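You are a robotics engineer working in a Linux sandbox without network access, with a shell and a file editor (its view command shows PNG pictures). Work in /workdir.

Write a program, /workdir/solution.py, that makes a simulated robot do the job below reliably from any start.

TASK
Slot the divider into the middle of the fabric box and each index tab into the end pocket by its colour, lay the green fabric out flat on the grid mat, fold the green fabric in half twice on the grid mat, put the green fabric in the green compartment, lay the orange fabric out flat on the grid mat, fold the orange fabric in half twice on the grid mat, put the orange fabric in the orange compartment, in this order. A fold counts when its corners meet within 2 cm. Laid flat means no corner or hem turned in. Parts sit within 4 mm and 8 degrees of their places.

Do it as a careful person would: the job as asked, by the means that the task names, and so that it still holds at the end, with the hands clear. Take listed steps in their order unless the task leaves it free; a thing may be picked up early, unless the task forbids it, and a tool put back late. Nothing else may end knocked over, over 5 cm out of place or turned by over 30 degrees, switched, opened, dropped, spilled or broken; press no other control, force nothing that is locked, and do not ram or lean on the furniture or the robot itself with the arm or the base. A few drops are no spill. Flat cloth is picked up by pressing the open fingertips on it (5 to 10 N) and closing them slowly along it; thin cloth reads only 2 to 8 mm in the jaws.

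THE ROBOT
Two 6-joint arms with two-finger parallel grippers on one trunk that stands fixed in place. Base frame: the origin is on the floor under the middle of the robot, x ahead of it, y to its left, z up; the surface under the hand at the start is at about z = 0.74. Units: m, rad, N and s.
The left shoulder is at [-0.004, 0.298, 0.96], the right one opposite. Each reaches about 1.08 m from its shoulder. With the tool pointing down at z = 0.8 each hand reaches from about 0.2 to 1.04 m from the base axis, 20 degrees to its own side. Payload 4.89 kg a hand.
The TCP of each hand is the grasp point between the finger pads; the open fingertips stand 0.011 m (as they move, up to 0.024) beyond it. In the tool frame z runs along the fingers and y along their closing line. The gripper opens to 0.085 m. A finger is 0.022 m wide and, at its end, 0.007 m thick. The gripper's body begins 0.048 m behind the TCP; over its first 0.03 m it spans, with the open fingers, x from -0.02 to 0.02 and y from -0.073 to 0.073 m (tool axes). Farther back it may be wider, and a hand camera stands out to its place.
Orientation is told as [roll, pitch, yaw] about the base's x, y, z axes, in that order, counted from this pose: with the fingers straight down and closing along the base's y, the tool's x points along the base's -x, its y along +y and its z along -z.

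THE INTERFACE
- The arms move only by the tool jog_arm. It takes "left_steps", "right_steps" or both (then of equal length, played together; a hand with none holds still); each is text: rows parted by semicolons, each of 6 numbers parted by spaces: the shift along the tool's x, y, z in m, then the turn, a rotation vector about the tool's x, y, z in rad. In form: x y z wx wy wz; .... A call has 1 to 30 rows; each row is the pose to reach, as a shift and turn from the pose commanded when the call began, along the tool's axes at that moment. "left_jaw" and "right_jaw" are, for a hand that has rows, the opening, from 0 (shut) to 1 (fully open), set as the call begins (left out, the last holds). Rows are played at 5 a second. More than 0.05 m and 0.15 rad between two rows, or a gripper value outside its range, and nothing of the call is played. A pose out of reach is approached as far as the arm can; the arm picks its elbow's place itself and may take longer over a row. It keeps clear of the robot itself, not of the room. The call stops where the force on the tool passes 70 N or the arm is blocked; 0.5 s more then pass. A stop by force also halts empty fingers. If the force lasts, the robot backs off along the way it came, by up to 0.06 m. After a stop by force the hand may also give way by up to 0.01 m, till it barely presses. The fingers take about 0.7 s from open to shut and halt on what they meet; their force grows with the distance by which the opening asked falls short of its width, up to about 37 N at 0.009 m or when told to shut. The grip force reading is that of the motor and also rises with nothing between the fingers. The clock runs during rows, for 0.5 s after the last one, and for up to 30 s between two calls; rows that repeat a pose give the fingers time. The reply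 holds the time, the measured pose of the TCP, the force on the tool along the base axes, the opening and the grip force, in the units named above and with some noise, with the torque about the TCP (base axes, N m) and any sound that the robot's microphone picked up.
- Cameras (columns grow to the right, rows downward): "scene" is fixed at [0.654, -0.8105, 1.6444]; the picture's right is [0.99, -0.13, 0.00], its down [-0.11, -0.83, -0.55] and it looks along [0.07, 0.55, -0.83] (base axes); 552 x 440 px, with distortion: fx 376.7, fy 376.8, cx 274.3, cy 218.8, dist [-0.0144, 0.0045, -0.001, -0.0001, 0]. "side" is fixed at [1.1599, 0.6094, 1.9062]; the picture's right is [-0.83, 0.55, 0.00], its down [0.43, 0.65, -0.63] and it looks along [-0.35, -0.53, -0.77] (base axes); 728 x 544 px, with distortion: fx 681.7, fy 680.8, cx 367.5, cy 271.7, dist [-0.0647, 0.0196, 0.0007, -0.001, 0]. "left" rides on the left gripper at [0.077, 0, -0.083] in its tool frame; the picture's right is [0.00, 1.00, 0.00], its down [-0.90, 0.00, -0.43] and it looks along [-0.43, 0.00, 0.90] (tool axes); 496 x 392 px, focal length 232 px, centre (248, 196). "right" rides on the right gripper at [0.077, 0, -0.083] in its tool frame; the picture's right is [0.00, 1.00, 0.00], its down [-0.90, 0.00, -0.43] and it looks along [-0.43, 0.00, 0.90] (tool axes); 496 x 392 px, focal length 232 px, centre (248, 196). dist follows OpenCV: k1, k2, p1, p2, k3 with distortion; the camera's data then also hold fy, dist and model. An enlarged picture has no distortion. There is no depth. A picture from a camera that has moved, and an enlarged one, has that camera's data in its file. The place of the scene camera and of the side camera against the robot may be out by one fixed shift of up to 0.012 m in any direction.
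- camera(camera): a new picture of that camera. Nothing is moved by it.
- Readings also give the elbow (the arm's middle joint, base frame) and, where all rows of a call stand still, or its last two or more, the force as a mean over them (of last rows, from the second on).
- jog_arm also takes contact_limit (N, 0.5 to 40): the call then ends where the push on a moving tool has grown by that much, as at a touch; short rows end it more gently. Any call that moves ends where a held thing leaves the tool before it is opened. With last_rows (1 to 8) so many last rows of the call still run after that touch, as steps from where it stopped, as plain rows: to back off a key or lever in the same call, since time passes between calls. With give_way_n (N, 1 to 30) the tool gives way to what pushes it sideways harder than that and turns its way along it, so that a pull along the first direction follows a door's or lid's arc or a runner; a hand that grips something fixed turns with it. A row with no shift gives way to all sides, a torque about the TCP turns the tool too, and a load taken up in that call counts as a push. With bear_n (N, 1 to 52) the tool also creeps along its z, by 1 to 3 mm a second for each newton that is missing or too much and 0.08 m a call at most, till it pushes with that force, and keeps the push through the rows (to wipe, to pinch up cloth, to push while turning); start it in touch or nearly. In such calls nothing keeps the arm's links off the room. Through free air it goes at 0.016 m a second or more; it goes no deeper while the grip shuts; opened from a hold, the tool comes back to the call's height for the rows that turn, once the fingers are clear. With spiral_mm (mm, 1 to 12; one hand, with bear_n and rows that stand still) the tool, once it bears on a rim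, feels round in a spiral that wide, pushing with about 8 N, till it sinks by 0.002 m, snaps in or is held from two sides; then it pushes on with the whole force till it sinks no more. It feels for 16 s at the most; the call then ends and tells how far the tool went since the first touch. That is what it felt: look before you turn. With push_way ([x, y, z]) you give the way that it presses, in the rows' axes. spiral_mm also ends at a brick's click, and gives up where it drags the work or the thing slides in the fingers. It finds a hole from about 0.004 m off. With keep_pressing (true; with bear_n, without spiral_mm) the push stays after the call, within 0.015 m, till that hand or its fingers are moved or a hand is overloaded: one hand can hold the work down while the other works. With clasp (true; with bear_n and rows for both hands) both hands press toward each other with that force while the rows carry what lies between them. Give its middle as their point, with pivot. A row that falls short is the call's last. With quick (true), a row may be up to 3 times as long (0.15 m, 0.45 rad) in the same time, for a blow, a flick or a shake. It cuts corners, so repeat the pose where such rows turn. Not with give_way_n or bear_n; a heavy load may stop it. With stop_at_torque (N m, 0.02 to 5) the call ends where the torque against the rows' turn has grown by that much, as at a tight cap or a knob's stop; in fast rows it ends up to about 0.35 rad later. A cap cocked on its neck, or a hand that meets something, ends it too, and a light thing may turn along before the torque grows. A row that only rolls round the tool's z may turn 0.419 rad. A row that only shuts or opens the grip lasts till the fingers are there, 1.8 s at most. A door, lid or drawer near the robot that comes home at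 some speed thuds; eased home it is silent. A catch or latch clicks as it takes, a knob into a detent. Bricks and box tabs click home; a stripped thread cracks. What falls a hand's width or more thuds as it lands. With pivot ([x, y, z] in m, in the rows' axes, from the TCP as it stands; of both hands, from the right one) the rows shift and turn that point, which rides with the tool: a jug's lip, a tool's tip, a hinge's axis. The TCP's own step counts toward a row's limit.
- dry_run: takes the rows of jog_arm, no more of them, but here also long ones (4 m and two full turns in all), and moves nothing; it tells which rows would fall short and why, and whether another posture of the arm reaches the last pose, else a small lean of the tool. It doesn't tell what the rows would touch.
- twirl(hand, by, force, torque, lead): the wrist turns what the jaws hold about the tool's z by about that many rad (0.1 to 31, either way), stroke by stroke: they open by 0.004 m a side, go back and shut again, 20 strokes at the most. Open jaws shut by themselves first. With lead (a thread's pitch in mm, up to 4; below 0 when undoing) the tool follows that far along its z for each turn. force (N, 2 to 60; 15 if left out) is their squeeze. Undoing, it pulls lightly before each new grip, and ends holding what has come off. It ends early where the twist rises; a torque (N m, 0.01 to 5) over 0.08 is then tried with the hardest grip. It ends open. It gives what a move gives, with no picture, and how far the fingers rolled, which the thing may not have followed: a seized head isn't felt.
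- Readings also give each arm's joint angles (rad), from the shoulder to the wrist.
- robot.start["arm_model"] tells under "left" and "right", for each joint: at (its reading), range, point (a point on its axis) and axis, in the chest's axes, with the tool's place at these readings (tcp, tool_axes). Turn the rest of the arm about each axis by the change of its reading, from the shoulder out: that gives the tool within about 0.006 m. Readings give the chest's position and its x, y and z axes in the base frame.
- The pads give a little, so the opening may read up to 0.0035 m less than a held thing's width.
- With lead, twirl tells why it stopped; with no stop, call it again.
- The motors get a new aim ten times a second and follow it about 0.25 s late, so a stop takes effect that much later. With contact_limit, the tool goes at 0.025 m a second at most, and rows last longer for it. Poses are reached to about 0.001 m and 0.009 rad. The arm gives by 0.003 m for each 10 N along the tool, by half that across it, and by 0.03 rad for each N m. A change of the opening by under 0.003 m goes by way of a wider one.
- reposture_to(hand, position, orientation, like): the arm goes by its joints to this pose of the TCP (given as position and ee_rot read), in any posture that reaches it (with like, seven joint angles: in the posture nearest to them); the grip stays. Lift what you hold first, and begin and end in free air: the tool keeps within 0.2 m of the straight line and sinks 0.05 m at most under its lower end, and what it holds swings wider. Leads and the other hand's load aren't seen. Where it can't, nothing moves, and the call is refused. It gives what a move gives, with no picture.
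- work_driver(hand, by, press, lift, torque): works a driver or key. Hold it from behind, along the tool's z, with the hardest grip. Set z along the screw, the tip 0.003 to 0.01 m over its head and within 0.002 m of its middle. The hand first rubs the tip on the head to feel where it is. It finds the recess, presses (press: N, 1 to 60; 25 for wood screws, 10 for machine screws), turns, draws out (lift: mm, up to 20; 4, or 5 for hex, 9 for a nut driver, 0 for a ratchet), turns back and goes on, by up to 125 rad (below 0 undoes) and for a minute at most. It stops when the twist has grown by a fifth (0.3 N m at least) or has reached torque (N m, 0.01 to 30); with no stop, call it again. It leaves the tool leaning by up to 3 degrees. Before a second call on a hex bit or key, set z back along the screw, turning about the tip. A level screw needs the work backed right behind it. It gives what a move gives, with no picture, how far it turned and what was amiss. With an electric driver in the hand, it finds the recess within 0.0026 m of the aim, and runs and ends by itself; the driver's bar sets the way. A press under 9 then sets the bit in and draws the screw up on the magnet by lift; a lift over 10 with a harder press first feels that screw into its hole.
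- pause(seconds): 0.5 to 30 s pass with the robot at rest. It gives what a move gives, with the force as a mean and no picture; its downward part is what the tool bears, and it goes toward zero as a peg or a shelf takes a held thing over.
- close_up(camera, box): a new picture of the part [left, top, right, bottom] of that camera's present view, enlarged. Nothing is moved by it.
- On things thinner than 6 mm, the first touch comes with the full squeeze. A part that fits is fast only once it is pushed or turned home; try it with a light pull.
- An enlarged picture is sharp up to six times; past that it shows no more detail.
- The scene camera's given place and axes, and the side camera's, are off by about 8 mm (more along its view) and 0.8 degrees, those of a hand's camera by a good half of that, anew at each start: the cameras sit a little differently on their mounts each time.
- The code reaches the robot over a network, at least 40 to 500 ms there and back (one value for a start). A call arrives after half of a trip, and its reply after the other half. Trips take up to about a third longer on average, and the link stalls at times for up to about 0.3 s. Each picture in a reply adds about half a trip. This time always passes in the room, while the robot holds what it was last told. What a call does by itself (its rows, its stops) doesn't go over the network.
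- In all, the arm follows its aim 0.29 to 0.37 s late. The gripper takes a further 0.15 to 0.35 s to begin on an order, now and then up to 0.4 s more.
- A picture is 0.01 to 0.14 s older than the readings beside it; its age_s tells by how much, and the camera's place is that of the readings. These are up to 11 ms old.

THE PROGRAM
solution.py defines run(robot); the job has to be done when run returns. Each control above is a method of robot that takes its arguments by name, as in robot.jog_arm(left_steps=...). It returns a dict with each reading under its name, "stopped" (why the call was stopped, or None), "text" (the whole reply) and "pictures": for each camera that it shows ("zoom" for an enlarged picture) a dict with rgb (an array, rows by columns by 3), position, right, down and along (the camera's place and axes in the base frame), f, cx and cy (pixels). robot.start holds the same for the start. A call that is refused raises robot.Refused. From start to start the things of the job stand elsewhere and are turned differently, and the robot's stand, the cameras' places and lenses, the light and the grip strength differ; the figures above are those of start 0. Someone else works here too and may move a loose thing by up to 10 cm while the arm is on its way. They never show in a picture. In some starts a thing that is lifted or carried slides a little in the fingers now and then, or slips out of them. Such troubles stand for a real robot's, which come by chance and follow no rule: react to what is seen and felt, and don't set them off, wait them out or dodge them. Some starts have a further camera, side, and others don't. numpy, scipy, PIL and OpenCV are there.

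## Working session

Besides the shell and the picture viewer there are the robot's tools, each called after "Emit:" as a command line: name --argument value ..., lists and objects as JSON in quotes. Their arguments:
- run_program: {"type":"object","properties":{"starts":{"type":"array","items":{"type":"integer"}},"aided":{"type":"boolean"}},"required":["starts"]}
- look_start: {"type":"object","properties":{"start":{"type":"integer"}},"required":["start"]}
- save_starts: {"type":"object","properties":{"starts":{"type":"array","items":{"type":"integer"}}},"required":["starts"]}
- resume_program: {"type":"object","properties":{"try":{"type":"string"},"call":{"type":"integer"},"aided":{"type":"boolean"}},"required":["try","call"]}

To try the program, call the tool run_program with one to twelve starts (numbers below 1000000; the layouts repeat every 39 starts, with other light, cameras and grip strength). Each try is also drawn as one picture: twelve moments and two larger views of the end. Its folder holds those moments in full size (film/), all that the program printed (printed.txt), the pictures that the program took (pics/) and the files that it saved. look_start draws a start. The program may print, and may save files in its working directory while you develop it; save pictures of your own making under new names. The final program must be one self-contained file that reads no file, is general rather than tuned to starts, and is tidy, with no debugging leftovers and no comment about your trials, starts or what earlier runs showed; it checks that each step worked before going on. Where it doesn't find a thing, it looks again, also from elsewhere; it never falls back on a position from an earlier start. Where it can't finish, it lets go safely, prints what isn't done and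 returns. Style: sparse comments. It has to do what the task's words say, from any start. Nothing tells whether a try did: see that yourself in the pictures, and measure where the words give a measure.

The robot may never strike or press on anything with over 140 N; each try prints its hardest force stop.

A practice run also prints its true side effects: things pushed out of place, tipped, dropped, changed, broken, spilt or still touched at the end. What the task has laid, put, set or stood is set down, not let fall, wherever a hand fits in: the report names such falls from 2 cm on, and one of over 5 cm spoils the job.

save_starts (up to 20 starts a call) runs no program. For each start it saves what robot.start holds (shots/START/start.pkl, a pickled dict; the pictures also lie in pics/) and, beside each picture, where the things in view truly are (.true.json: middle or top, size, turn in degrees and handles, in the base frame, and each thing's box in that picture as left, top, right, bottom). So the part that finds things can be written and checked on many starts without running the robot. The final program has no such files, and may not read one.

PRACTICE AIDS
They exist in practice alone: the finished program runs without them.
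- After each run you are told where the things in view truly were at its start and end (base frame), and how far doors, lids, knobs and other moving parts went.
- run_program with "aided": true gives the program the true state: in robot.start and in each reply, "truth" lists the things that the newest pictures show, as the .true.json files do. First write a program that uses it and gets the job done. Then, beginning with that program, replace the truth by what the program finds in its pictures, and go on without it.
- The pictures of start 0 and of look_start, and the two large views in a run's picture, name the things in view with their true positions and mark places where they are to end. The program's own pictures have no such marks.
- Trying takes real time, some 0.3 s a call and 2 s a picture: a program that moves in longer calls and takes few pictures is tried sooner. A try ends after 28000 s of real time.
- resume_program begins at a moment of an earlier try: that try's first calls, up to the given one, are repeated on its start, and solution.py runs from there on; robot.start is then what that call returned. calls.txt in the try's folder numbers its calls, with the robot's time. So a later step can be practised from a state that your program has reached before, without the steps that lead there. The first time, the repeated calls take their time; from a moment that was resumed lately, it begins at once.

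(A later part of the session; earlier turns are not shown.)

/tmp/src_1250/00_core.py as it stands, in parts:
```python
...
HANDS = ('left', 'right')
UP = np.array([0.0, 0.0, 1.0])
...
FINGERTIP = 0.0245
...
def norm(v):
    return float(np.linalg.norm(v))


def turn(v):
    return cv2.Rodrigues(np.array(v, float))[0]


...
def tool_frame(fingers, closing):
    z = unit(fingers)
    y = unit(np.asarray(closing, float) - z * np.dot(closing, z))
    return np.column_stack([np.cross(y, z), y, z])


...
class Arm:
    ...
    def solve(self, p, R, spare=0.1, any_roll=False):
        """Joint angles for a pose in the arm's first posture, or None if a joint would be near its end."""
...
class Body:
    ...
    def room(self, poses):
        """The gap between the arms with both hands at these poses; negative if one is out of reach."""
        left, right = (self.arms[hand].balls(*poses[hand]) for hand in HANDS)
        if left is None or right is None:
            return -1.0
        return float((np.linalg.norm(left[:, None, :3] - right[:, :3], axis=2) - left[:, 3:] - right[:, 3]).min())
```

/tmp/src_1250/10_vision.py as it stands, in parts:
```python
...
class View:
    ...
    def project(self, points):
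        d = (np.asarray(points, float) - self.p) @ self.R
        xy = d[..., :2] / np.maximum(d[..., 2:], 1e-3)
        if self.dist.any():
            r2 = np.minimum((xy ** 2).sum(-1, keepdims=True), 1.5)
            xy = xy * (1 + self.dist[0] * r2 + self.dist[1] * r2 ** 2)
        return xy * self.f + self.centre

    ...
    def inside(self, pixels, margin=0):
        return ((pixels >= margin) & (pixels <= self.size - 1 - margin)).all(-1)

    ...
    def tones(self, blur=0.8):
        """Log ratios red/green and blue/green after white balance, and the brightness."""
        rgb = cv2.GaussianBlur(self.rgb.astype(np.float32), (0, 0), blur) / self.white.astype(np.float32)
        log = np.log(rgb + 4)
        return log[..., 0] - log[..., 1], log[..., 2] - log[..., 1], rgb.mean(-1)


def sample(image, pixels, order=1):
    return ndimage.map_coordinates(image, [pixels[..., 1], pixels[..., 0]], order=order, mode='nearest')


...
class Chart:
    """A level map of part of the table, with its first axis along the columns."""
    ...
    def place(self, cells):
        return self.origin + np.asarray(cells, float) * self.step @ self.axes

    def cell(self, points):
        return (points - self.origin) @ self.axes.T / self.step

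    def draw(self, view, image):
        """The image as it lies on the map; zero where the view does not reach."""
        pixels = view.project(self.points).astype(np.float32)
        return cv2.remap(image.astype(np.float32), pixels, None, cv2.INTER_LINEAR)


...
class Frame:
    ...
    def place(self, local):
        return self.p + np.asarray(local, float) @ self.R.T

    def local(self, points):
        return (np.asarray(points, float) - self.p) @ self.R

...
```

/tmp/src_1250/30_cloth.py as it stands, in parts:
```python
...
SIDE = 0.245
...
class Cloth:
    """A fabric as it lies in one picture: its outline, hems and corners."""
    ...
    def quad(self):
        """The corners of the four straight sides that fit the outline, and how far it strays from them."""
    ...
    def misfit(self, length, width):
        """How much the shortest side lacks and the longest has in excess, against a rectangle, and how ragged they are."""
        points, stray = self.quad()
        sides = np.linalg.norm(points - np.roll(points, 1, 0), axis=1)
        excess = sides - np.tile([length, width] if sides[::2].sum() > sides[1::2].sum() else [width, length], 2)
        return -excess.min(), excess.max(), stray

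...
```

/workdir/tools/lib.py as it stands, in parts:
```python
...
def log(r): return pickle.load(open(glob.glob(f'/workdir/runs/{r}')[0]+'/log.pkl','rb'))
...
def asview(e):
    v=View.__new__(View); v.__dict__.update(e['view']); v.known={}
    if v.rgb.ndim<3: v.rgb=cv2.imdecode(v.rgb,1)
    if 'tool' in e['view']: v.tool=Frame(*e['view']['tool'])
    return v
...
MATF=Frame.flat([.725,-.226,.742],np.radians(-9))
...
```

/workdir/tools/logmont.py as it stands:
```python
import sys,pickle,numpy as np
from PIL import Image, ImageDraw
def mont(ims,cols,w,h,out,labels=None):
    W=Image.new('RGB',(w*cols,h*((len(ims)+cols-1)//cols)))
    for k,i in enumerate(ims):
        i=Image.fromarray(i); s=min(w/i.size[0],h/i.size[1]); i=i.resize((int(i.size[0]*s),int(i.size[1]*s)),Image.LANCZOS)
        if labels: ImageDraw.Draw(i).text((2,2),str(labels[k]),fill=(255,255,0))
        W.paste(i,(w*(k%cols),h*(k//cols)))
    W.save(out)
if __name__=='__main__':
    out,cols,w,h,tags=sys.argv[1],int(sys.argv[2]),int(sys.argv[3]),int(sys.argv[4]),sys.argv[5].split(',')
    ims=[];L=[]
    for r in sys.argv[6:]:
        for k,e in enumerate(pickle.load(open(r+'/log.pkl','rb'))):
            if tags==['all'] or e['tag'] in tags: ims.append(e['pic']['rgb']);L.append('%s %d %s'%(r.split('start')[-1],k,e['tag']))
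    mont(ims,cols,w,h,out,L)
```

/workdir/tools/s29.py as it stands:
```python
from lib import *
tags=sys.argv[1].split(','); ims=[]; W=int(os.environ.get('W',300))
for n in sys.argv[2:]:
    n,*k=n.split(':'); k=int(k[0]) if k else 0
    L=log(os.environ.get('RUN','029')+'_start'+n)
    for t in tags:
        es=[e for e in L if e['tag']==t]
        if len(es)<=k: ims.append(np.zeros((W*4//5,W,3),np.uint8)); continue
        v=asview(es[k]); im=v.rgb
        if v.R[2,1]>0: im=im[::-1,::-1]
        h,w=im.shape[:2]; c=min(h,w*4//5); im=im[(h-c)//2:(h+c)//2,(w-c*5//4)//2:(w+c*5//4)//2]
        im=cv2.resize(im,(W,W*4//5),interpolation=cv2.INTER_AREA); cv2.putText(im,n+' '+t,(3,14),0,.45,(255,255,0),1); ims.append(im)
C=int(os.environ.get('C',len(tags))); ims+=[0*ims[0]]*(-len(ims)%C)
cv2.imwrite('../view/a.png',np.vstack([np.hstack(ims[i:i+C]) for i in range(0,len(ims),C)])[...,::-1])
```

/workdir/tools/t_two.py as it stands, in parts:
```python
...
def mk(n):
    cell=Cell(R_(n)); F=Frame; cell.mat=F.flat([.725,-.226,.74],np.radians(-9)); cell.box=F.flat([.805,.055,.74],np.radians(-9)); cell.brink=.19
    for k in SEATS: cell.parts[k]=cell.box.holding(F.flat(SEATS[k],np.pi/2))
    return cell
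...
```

View /workdir/view/a.png

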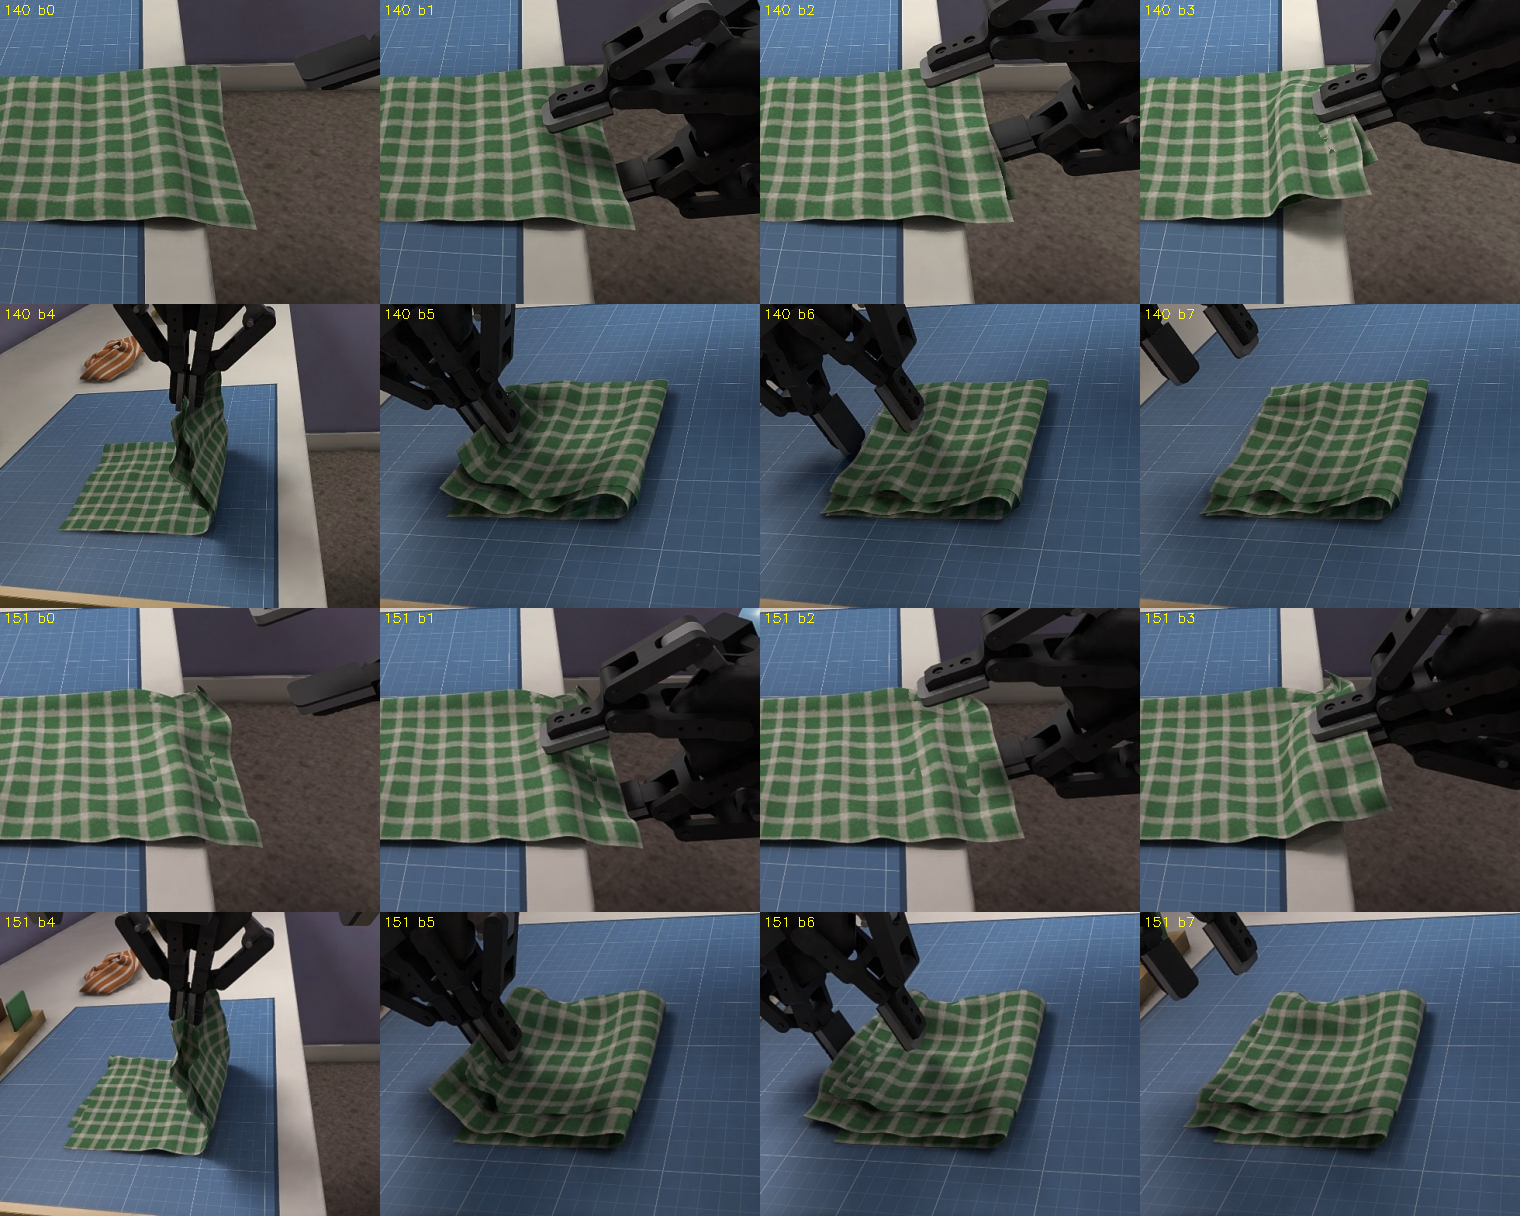

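```bash
cd /workdir/tools; C=4 W=380 python3 s29.py b4,b7 142 143 145 146 148 149 150:1; cp ../view/a.png ../view/b.png; cat > s29b.py <<'E'
from lib import *
ims=[];lab=[]
for n in sys.argv[1:]:
    n,*k=n.split(':'); k=int(k[0]) if k else 0
    L=log(os.environ.get('RUN','029')+'_start'+n)
    idx=[i for i,e in enumerate(L) if e['tag']=='b0']
    if len(idx)<=k: continue
    i=idx[k]; sv=[j for j,e in enumerate(L) if e['tag']=='survey']; pre=[j for j in sv if j<i]; post=[j for j in sv if j>i]; li=[j for j,e in enumerate(L) if e['tag']=='look_in' and j>i]
    for j,c,h in ((pre[-2],MATF.p,.17),(pre[-1],MATF.place([-.088,.04,0]),.135),(post[0],MATF.place([-.025,.04,0]),.09))+(((li[0],L[li[0]]['floor'][0],.09),) if li and 'floor' in L[li[0]] else ((post[0],MATF.p,.2),)):
        v=asview(L[j]); ch=Chart(c,(h,h),h/150,np.radians(-9)); ims.append(ch.draw(v,v.rgb).astype(np.uint8)[::-1]); lab.append(n)
mont(ims,8 if len(ims)>20 else 4,240 if len(ims)>20 else 300,240 if len(ims)>20 else 300,'../view/a.png',lab)
E
python3 s29b.py 140 142 143 145 146 148 149 150 151
```

```text
(no output)
```

View /workdir/view/b.png

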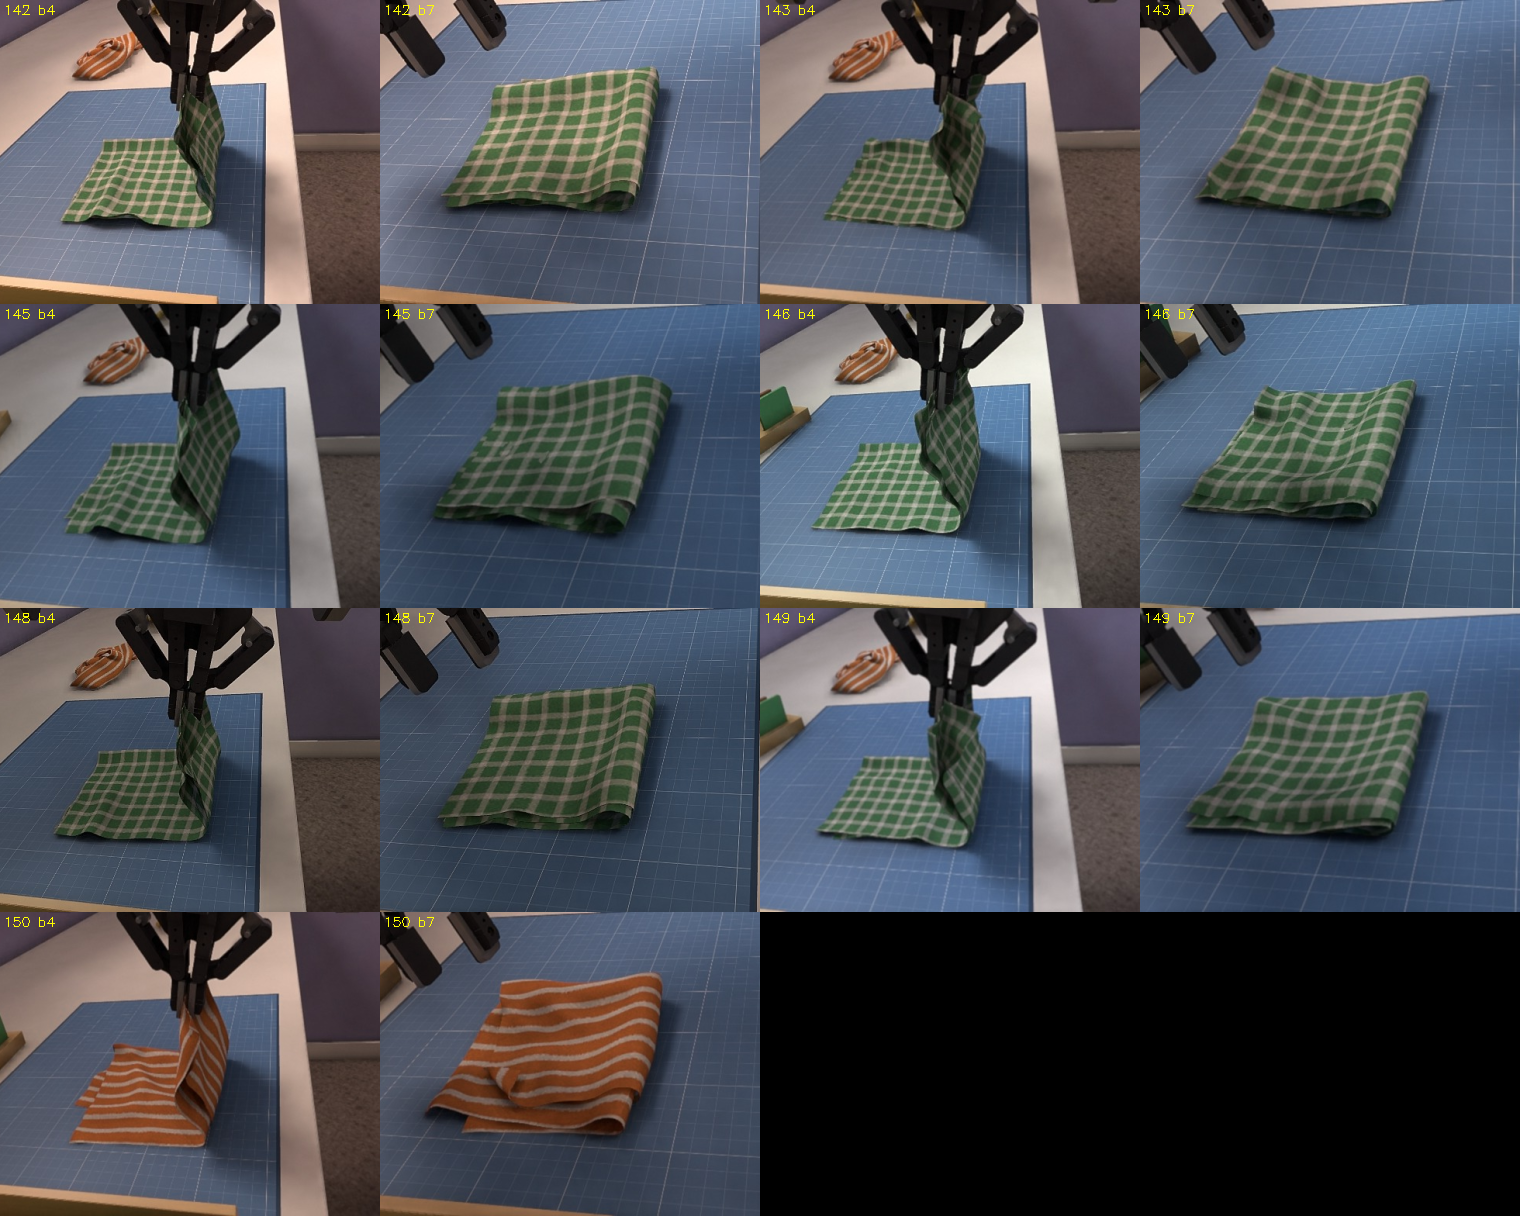

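View /workdir/view/a.png

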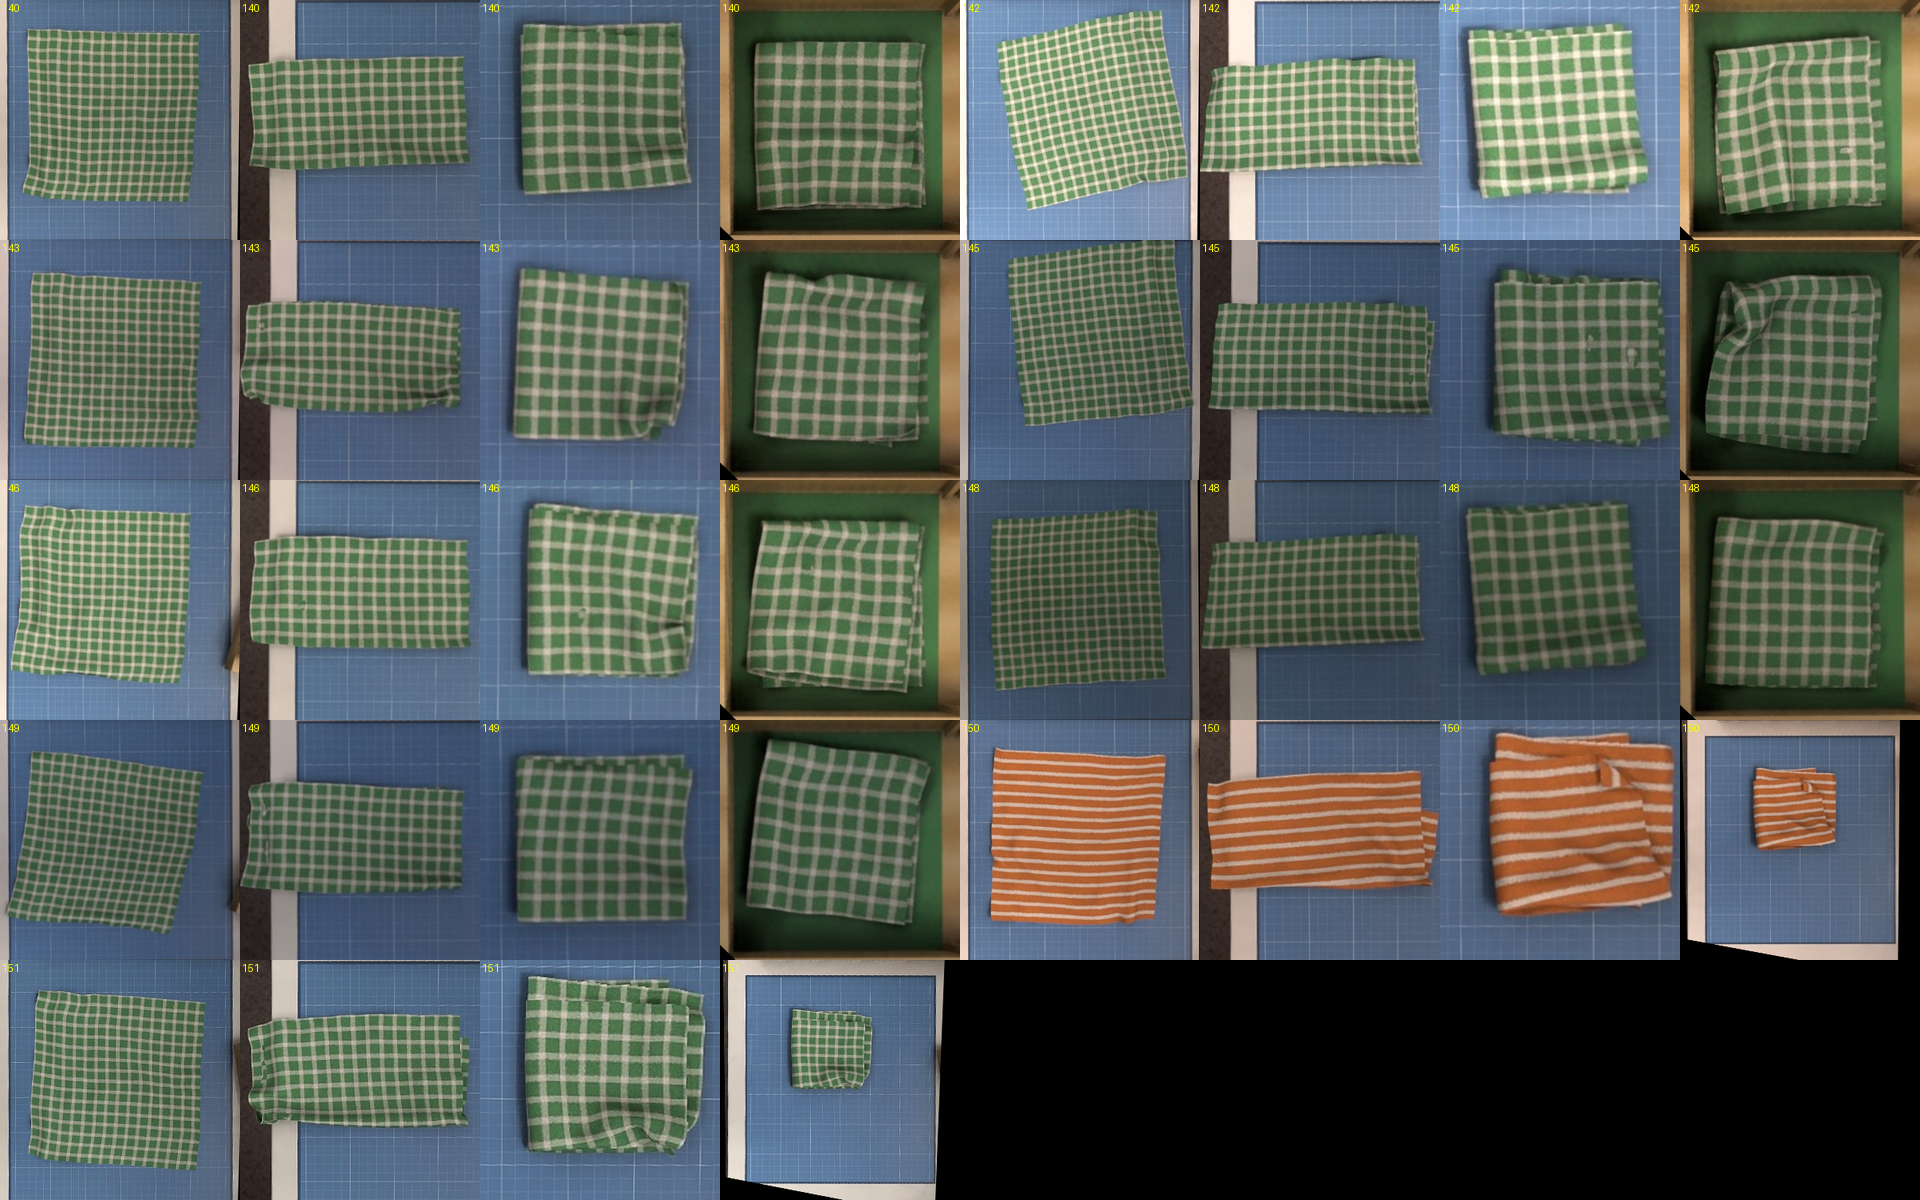

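```bash
cd /workdir; for d in runs/029_*; do grep -B2 FOLD1 $d/notes.txt | grep -A2 FLAT | grep -v '^--' | sed 's/^\[[^]]*\]//' | paste - - - | sed "s/^/${d: -3}/" | tr -s ' \t' ' '; done; grep -h " NIP " runs/029_*/notes.txt | cut -d' ' -f5-11 | sort | awk '{print}' | head -60 | paste - - - | cut -c1-200; sed -n 108,118p runs/029_start151/calls.txt | cut -c1-260
```

```text
140 cloth 0.0572 [19. 3. 10. 5. 4. 8.] FLAT closed 1.7 1.4 FOLD1 green [116. 120.] [ 6. 0. 6. 14.] True
140 cloth 0.0591 [ 5. -1. 3. 3. 2. 5.] FLAT closed 1.6 2.1 FOLD1 orange [118. 119.] [ 4. 7. 10. 18.] True
141 cloth 0.0572 [ 9. -4. 6. 4. 3. 6.] FLAT closed 1.5 1.7 FOLD1 green [116. 115.] [ 4. 3. 8. 16.] True
142 cloth 0.0580 [ 6. -2. 7. 4. 3. 7.] FLAT closed 1.6 4.9 FOLD1 green [118. 118.] [16. 3. 5. 11.] True
142 cloth 0.0581 [8. 2. 5. 4. 6. 6.] FLAT closed 1.7 1.8 FOLD1 orange [121. 111.] [ 6. 2. 4. 15.] True
143 cloth 0.0582 [10. 1. 4. 5. 5. 7.] FLAT closed 1.5 1.8 FOLD1 green [108. 107.] [ 7. 1. 11. 15.] True
144 cloth 0.0586 [7. 0. 6. 2. 8. 7.] FLAT closed 2.0 1.6 FOLD1 green [113. 127.] [13. 15. 10. 20.] True
144 cloth 0.0561 [17. 1. 8. 6. 11. 9.] FLAT closed 1.3 1.7 FOLD1 green [110. 104.] [ 1. 2. 16. 19.] False
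145 cloth 0.0581 [7. 3. 5. 2. 5. 8.] FLAT closed 6.0 1.7 FOLD1 green [118. 122.] [ 6. 4. 9. 13.] True
145 cloth 0.0566 [12. -6. 12. 3. 9. 9.] FLAT closed 1.9 1.5 FOLD1 orange [119. 107.] [ 3. 8. 9. 15.] True
146 cloth 0.0573 [12. -2. 7. 2. 3. 8.] FLAT closed 1.9 1.4 FOLD1 green [114. 120.] [ 8. 3. 8. 15.] True
147 cloth 0.0569 [13. 2. 5. 2. 8. 8.] FLAT closed 1.7 1.8 FOLD1 green [109. 115.] [ 4. 4. 6. 13.] True
148 cloth 0.0581 [ 8. -0. 5. 2. 5. 6.] FLAT closed 1.8 1.7 FOLD1 green [120. 117.] [13. 3. 5. 12.] True
148 cloth 0.0565 [12. -3. 6. 6. 5. 10.] FLAT closed 4.9 1.7 FOLD1 orange [ 99. 104.] [ 7. 11. 14. 13.] True
149 cloth 0.0564 [17. 1. 7. 4. 5. 6.] FLAT closed 1.3 1.3 FOLD1 green [117. 110.] [ 8. 3. 6. 11.] True
149 cloth 0.0587 [ 6. -1. 5. 3. 8. 6.] FLAT closed 1.6 2.4 FOLD1 orange [111. 116.] [ 2. 3. 6. 18.] True
150 cloth 0.0573 [12. -0. 9. 5. 7. 6.] FLAT closed 1.5 1.7 FOLD1 green [115. 118.] [ 4. 4. 12. 12.] True
150 cloth 0.0575 [15. -0. 8. 4. 10. 6.] FLAT closed 1.4 1.6 FOLD1 orange [119. 129.] [ 5. 13. 13. 16.] True
151 cloth 0.0576 [ 8. -4. 6. 5. 6. 6.] FLAT closed 1.7 2.9 FOLD1 green [113. 126.] [ 8. 11. 12. 13.] True
151 cloth 0.0580 [ 8. -2. 5. 4. 4. 8.] FLAT closed 1.6 1.8 FOLD1 orange [118. 119.] [ 4. 1. 5. 15.] True
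0.0009 20 0.022 -1 w0.0 18/-0.5/0.026 14/0.2/0.026	0.0009 20 0.022 -1 w2.2 19/-0.5/0.026 11/0.2/0.025	0.0009 20 0.022 1 w0.1 -5/-0.6/0.026 -3/-0.3/0.026
0.0009 20 0.022 1 w1.6 -3/-0.7/0.019 -4/-0.2/0.021	0.0009 20 0.032 -1 w0.2 18/-1.7/0.021 8/-0.6/0.013	0.0009 20 0.032 -1 w2.0 15/-2.0/0.021 8/-0.4/0.016
0.0009 20 0.032 -1 w2.0 21/-2.0/0.021 4/-0.7/0.014	0.0009 20 0.032 1 w1.5 -12/-2.3/0.016 -9/-1.2/0.007	0.0009 20 0.032 1 w2.2 -6/-2.3/0.017 -8/-0.9/0.011
0.0009 20 0.032 1 w2.5 -3/-2.1/0.019 -5/-0.7/0.016	0.0009 20 0.032 1 w3.4 2/-2.7/0.026 -4/-0.3/0.019	0.0009 8 0.022 -1 w0.1 18/-0.2/0.021 22/0.2/0.021
0.0009 8 0.022 -1 w0.3 23/-0.1/0.026 14/0.3/0.019	0.0009 8 0.022 -1 w1.7 14/-0.1/0.023 13/0.1/0.023	0.0009 8 0.022 -1 w1.8 16/-0.2/0.025 19/0.0/0.021
0.0009 8 0.032 -1 w0.1 30/-1.8/0.016 10/-0.9/0.016	0.0009 8 0.032 -1 w1.7 33/-1.4/0.019 17/-0.2/0.018	0.0009 8 0.032 -1 w1.8 26/-1.4/0.021 14/-0.4/0.018
0.0009 8 0.032 -1 w2.3 24/-1.6/0.018 12/-0.6/0.014	0.0009 8 0.032 1 w0.0 20/-1.5/0.021 5/-0.4/0.023	0.0009 8 0.032 1 w1.5 16/-1.5/0.023 9/-0.3/0.017
0.0009 8 0.032 1 w1.6 12/-1.7/0.023 11/-0.4/0.024	0.0009 8 0.032 1 w2.4 15/-1.7/0.021 7/-0.4/0.023	0.0015 20 0.022 -1 w1.5 10/-0.5/0.031 4/0.2/0.031
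0.0015 20 0.022 1 w0.0 -7/-0.6/0.030 -2/0.3/0.033	0.0015 20 0.022 1 w0.1 -10/-0.7/0.031 -7/0.3/0.033	0.0015 20 0.022 1 w0.4 -7/-0.5/0.033 -3/0.1/0.037
0.0015 20 0.022 1 w0.9 -7/-0.4/0.033 -8/0.3/0.038	0.0015 20 0.032 -1 w0.3 7/-1.8/0.030 -1/-0.5/0.021	0.0015 20 0.032 -1 w2.1 10/-2.0/0.032 2/-0.6/0.019
0.0015 20 0.032 -1 w3.3 10/-2.1/0.031 3/-0.6/0.024	0.0015 20 0.032 1 w1.3 -12/-2.2/0.024 -10/-0.8/0.023	0.0015 20 0.032 1 w2.0 -11/-1.8/0.024 -3/-0.6/0.026
0.0015 20 0.032 1 w2.2 -9/-1.7/0.024 -5/-0.2/0.030	0.0015 20 0.032 1 w2.9 -10/-1.9/0.025 -5/-0.6/0.028	0.0015 8 0.022 -1 w0.1 4/-0.4/0.033 13/0.4/0.040
0.0015 8 0.022 -1 w1.0 13/-0.2/0.031 6/0.1/0.037	0.0015 8 0.022 1 w1.8 -5/-0.3/0.035 -1/0.4/0.042	0.0015 8 0.022 1 w2.0 -22/0.3/0.032 -8/1.1/0.038
0.0015 8 0.032 -1 w0.2 15/-1.7/0.024 -4/-0.5/0.031	0.0015 8 0.032 -1 w7.4 -1/-1.6/0.026 9/-0.2/0.033	0.0015 8 0.032 1 w2.3 -8/-1.8/0.028 4/-0.2/0.031
0.0023 20 0.022 -1 w0.0 2/-1.0/0.043 -6/0.1/0.040	0.0023 20 0.022 -1 w0.1 -12/-1.1/0.040 -15/0.2/0.037	0.0023 20 0.022 -1 w1.5 0/-0.9/0.049 -6/0.1/0.044
0.0023 20 0.022 -1 w1.7 1/-0.5/0.049 -8/0.3/0.042	0.0023 20 0.022 1 w0.0 -19/-0.4/0.042 -18/0.1/0.047	0.0023 20 0.022 1 w1.6 -19/-0.1/0.049 -16/0.4/0.058
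0.0023 20 0.022 1 w1.9 4/-0.5/0.054 1/0.1/0.075	0.0023 20 0.032 -1 w1.5 0/-2.0/0.038 -11/-0.6/0.028	0.0023 20 0.032 -1 w2.5 4/-2.2/0.037 -7/-0.7/0.026
0.0023 20 0.032 1 w0.0 -17/-1.8/0.033 -16/-0.3/0.037	0.0023 8 0.022 -1 w2.2 -10/-0.2/0.051 -9/0.5/0.058	0.0023 8 0.022 1 w0.1 -24/0.0/0.049 -14/0.9/0.061
0.0023 8 0.022 1 w1.7 -14/0.0/0.047 -19/0.6/0.058	0.0023 8 0.032 -1 w1.7 -24/-1.6/0.037 -11/-0.1/0.038	0.0023 8 0.032 -1 w2.3 -11/-1.9/0.037 -25/-0.3/0.040
0.0023 8 0.032 1 w0.6 -30/-1.5/0.038 -22/-0.2/0.043	0.0023 8 0.032 1 w1.3 -25/-1.3/0.040 -20/-0.1/0.047	0.0023 8 0.032 1 w2.6 -27/-1.5/0.036 -22/-0.1/0.042
108 196.3 s jog_arm
109 197.7 s jog_arm
110 204.1 s jog_arm
111 205.2 s jog_arm
112 206.8 s jog_arm
113 209.0 s jog_arm
114 212.2 s jog_arm
115 213.9 s jog_arm
116 215.3 s jog_arm
117 217.9 s jog_arm
118 217.9 s close_up
```

```bash
cd /workdir/tools; cat > s29c.py <<'E'
from lib import *
ims=[];lab=[]
for n in sys.argv[1:]:
    L=log(os.environ.get('RUN','029')+'_start'+n); sv=[e for e in L if e['tag']=='survey']
    for a,b in zip(sv,sv[1:]):
        if a.get('folds')==0 and b.get('folds')==1:
            v=asview(b); c=Cloth(v,b['colour'],MATF.place([-.05,.04,0])); ch=Chart(c.middle,(.14,.085),.14/190,np.radians(-9)); im=ch.draw(v,v.rgb).astype(np.uint8)
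            q=c.quad()[0]; l=MATF.local(q); o=np.argsort(l[:,0]); w=[norm(q[o[0]]-q[o[1]]),norm(q[o[2]]-q[o[3]])]
            for p in q: cv2.circle(im,tuple(int(x) for x in ch.cell(p)),2,(255,0,0),-1)
            ims.append(im[::-1]); lab.append('%s w %.0f %.0f m %s'%(n,1000*w[0],1000*w[1],(1000*np.array(c.misfit(SIDE,SIDE/2))).round()))
mont(ims,5,380,232,'../view/a.png',lab)
E
python3 s29c.py $(seq 140 151)
```

```text
(no output)
```

View /workdir/view/a.png

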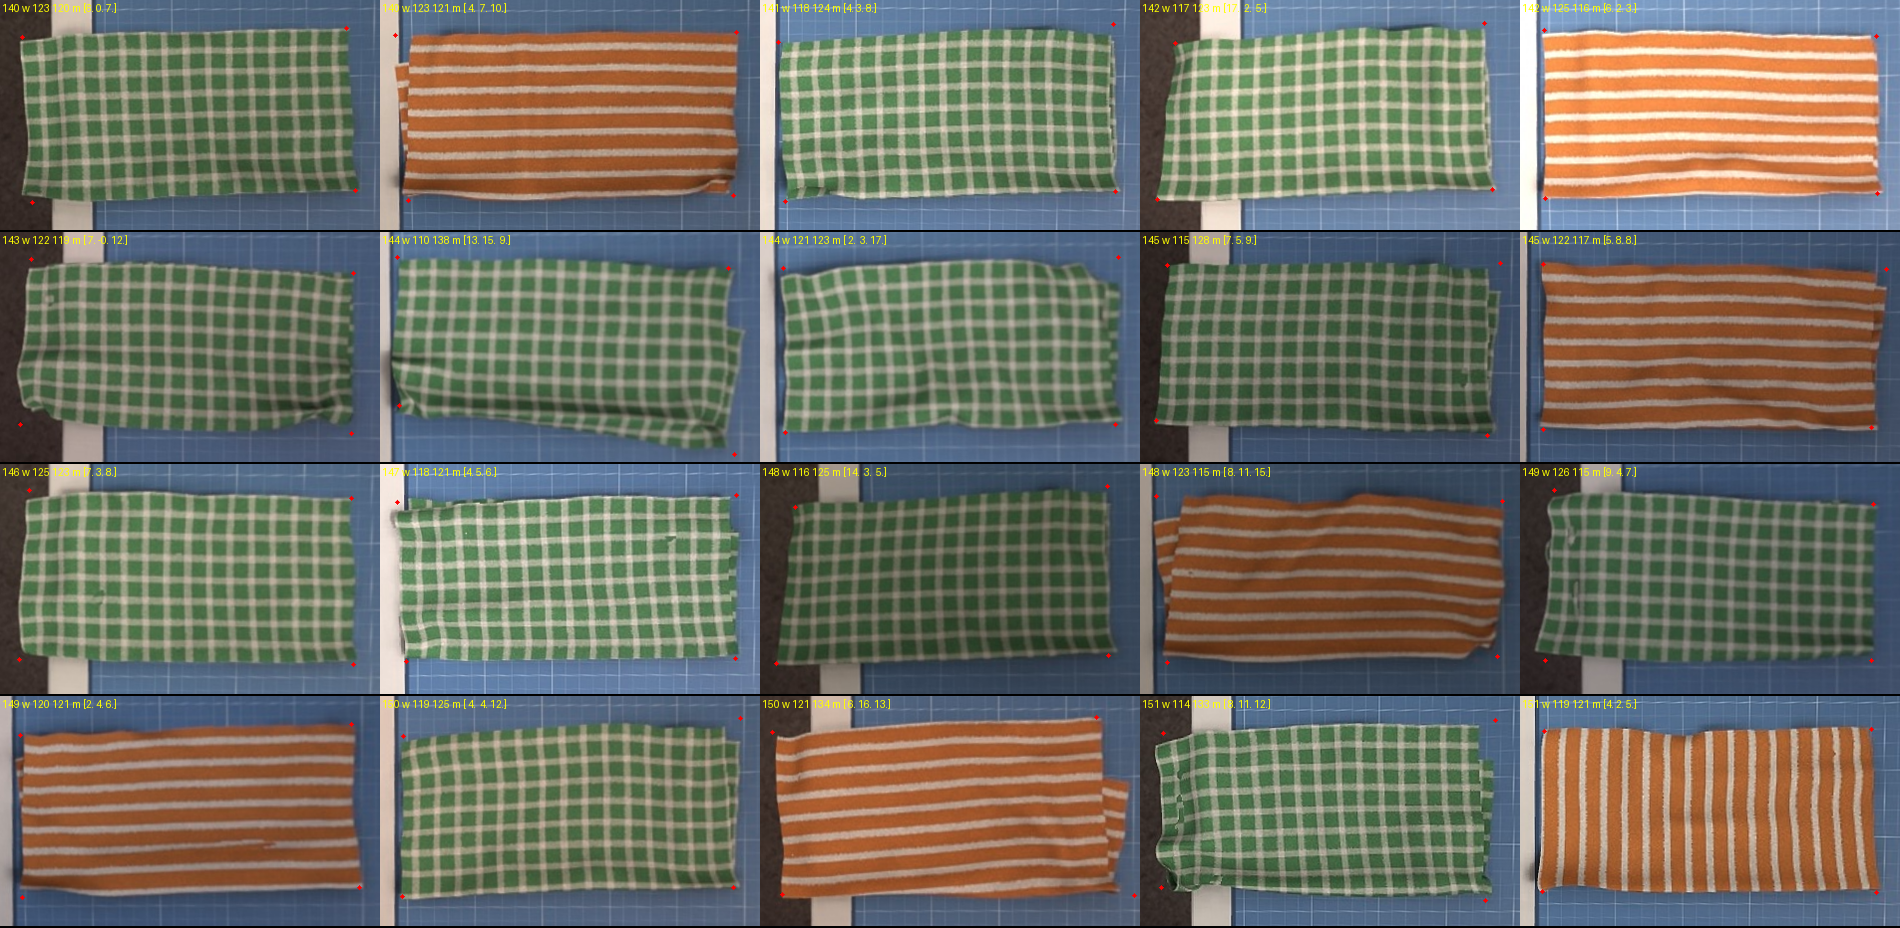

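```bash
cd /workdir/tools; C=6 W=300 python3 s29.py b4,b5,b7 140:1 141 142:1 144 147 149:1 150 151:1
```

```text
(no output)
```

View /workdir/view/a.png

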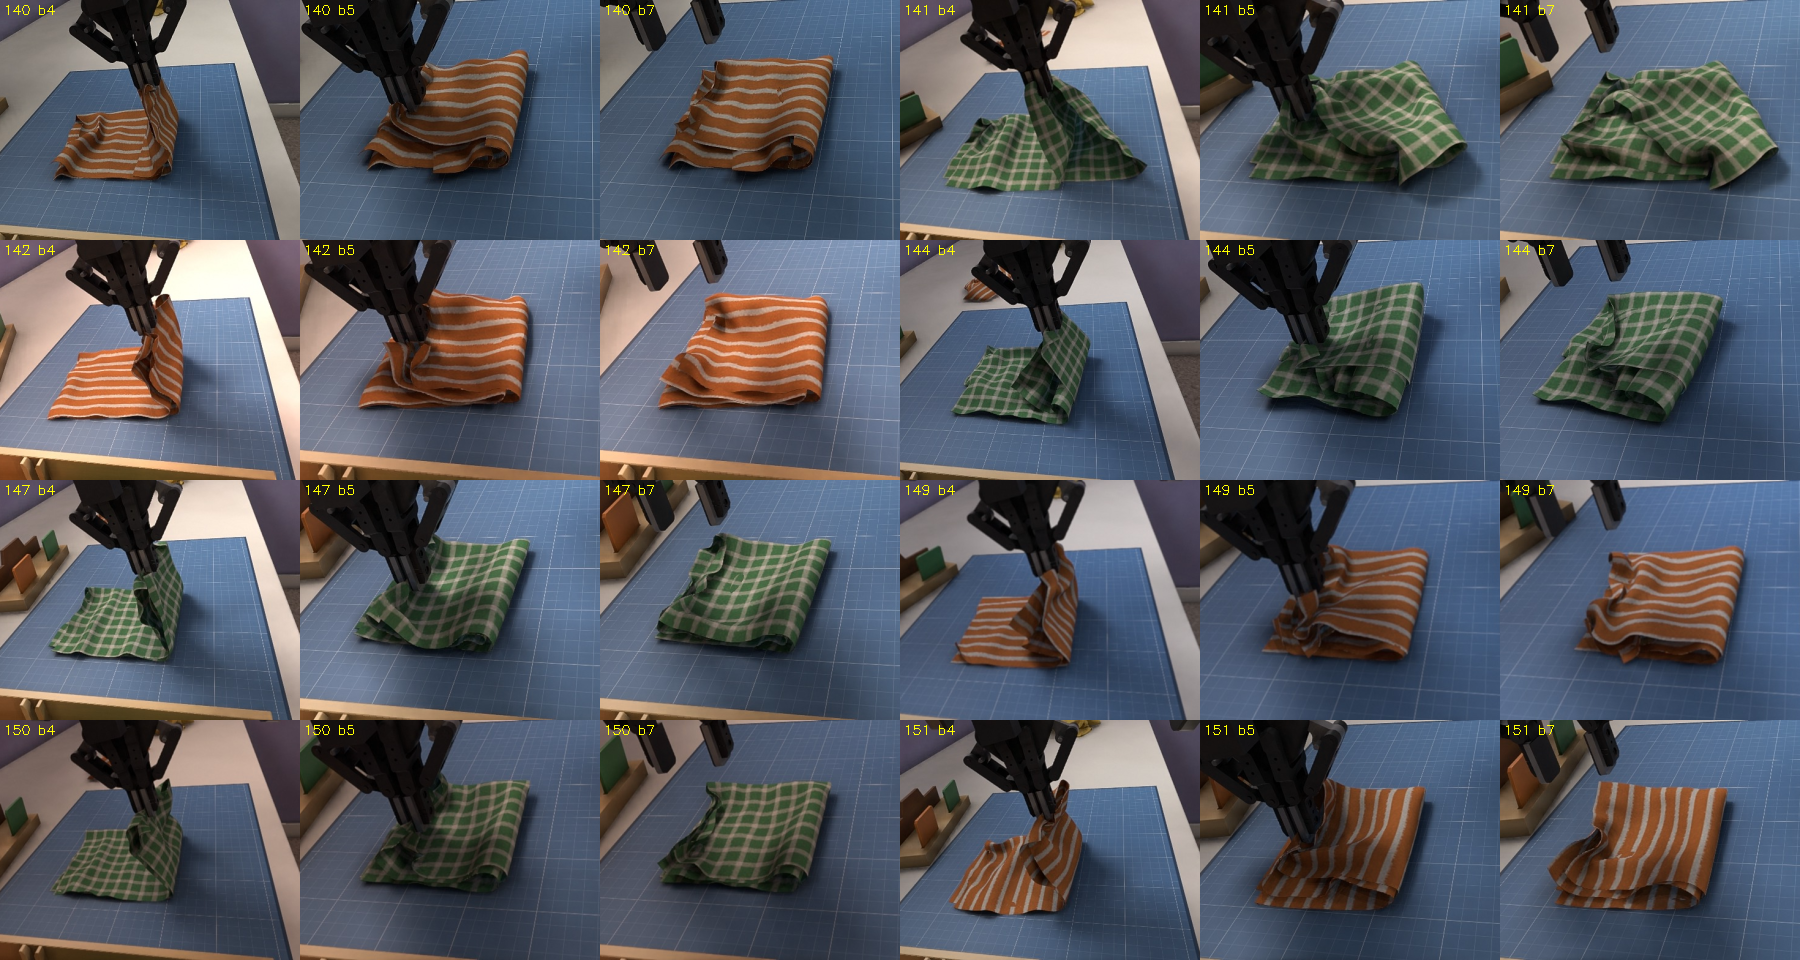

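```bash
cd /workdir/tools; C=8 W=235 python3 s29.py s0,s1,s2,s3 140 143 145 142:1 140:1 148; cat > t_br.py <<'E'
from t_two import *
cell=mk(0); b=cell.body; M=cell.mat; u=M.R[:,0]
def pose(h,tip,lean,side,splay):
    for l in np.linspace(lean,.5,15):
        R=tool_frame(u*np.sin(l)-UP*np.cos(l),side*(u*np.cos(l)+UP*np.sin(l)))@turn([0,splay*side*(-1 if h=='left' else 1),0]); p=tip-FINGERTIP*R[:,2]
        if b.arms[h].solve(p,R) is not None: return (p,R),l
    return None,9
for v0,half in ((.045,.092),(.02,.092)):
  for splay in (0,.15,.3):
    for sides in ((1,-1),(1,1),(-1,-1)):
        out=[]
        for uu,z,lean in ((-.23,.07,1.2),(-.225,-.007,1.2),(-.185,.025,1.2),(-.088,.08,.25),(.012,.012,-.35),(.03,.07,-.35)):
            P={h:pose(h,M.place([uu,v0+k*half,z]),lean,s,splay) for h,k,s in zip(HANDS,(1,-1),sides)}
            out.append('%.3f(%.2f %.2f)'%(b.room({h:P[h][0] for h in HANDS}) if all(P[h][0] for h in HANDS) else -1,P['left'][1],P['right'][1]))
        print(v0,splay,sides,*out, (P['left'][0][1][:,2]@M.R).round(2))
for n in (140,145,148,150,151):
    L=log('029_start%d'%n); e=[e for e in L if e['tag']=='survey' and e.get('folds')==1][0]; v=asview(e); px=v.project(MATF.place([[-.21,w,0] for w in np.r_[-.1:-.04:.005,.12:.18:.005]])); px=px[v.inside(px)]
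    print(n,[np.percentile(sample(t,px),[0,50,100]).round(2) for t in v.tones()] if len(px) else None)
E
python3 t_br.py
```

```text
0.045 0 (1, -1) 0.052(1.20 1.15) 0.052(1.20 1.10) 0.052(1.20 1.15) 0.052(0.25 0.25) 0.054(-0.17 -0.35) 0.055(-0.11 -0.35) [-0.11  0.   -0.99]
0.045 0 (1, 1) 0.014(1.20 1.15) 0.015(1.20 1.10) 0.014(1.20 1.15) 0.014(0.25 0.25) 0.017(-0.17 -0.35) 0.019(-0.11 -0.35) [-0.11  0.   -0.99]
0.045 0 (-1, -1) 0.014(1.20 1.15) 0.015(1.20 1.10) 0.014(1.20 1.15) 0.014(0.25 0.25) 0.017(-0.17 -0.35) 0.019(-0.11 -0.35) [-0.11  0.   -0.99]
0.045 0.15 (1, -1) 0.084(1.20 1.05) 0.085(1.20 0.95) 0.084(1.20 1.05) 0.083(0.25 0.25) 0.083(-0.23 -0.35) 0.084(-0.17 -0.35) [-0.17 -0.15 -0.97]
0.045 0.15 (1, 1) 0.049(1.20 1.05) 0.052(1.20 0.95) 0.049(1.20 1.05) 0.048(0.25 0.25) 0.049(-0.23 -0.35) 0.050(-0.17 -0.35) [-0.17 -0.15 -0.97]
0.045 0.15 (-1, -1) 0.049(1.20 1.05) 0.052(1.20 0.95) 0.049(1.20 1.05) 0.048(0.25 0.25) 0.049(-0.23 -0.35) 0.050(-0.17 -0.35) [-0.17 -0.15 -0.97]
0.045 0.3 (1, -1) 0.128(1.20 0.55) 0.118(1.20 0.90) 0.116(1.20 1.00) 0.115(0.25 0.25) 0.115(-0.35 -0.35) 0.115(-0.23 -0.35) [-0.22 -0.3  -0.93]
0.045 0.3 (1, 1) 0.103(1.20 0.55) 0.087(1.20 0.90) 0.085(1.20 1.00) 0.083(0.25 0.25) 0.083(-0.35 -0.35) 0.084(-0.23 -0.35) [-0.22 -0.3  -0.93]
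0.045 0.3 (-1, -1) 0.103(1.20 0.55) 0.087(1.20 0.90) 0.085(1.20 1.00) 0.083(0.25 0.25) 0.083(-0.35 -0.35) 0.084(-0.23 -0.35) [-0.22 -0.3  -0.93]
0.02 0 (1, -1) 0.052(1.20 1.10) 0.054(1.20 1.00) 0.052(1.20 1.10) 0.052(0.25 0.25) 0.055(-0.11 -0.35) 0.056(-0.05 -0.35) [-0.05  0.   -1.  ]
0.02 0 (1, 1) 0.015(1.20 1.10) 0.018(1.20 1.00) 0.015(1.20 1.10) 0.014(0.25 0.25) 0.019(-0.11 -0.35) 0.022(-0.05 -0.35) [-0.05  0.   -1.  ]
0.02 0 (-1, -1) 0.015(1.20 1.10) 0.018(1.20 1.00) 0.015(1.20 1.10) 0.014(0.25 0.25) 0.019(-0.11 -0.35) 0.022(-0.05 -0.35) [-0.05  0.   -1.  ]
0.02 0.15 (1, -1) 0.097(1.20 0.60) 0.086(1.20 0.90) 0.084(1.20 1.00) 0.083(0.25 0.25) 0.083(-0.23 -0.35) 0.085(-0.11 -0.35) [-0.11 -0.15 -0.98]
0.02 0.15 (1, 1) 0.068(1.20 0.60) 0.053(1.20 0.90) 0.050(1.20 1.00) 0.048(0.25 0.25) 0.049(-0.23 -0.35) 0.051(-0.11 -0.35) [-0.11 -0.15 -0.98]
0.02 0.15 (-1, -1) 0.068(1.20 0.60) 0.053(1.20 0.90) 0.050(1.20 1.00) 0.048(0.25 0.25) 0.049(-0.23 -0.35) 0.051(-0.11 -0.35) [-0.11 -0.15 -0.98]
0.02 0.3 (1, -1) -1.000(1.20 9.00) 0.119(1.20 0.85) 0.117(1.20 0.95) 0.115(0.25 0.25) 0.115(-0.29 -0.35) 0.116(-0.17 -0.35) [-0.16 -0.3  -0.94]
0.02 0.3 (1, 1) -1.000(1.20 9.00) 0.089(1.20 0.85) 0.086(1.20 0.95) 0.083(0.25 0.25) 0.083(-0.29 -0.35) 0.085(-0.17 -0.35) [-0.16 -0.3  -0.94]
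0.02 0.3 (-1, -1) -1.000(1.20 9.00) 0.089(1.20 0.85) 0.086(1.20 0.95) 0.083(0.25 0.25) 0.083(-0.29 -0.35) 0.085(-0.17 -0.35) [-0.16 -0.3  -0.94]
140 [array([0.06, 0.11, 0.18]), array([-0.07, -0.03,  0.03]), array([33.76, 42.84, 61.4 ])]
145 [array([0.12, 0.15, 0.18]), array([-0.05, -0.04, -0.03]), array([35.8 , 40.28, 48.87])]
148 [array([0.08, 0.12, 0.16]), array([-0.09, -0.05, -0.01]), array([40.  , 52.52, 70.11])]
150 None
151 [array([0.08, 0.12, 0.18]), array([-0.07, -0.02, -0.01]), array([31.58, 43.74, 58.25])]
```

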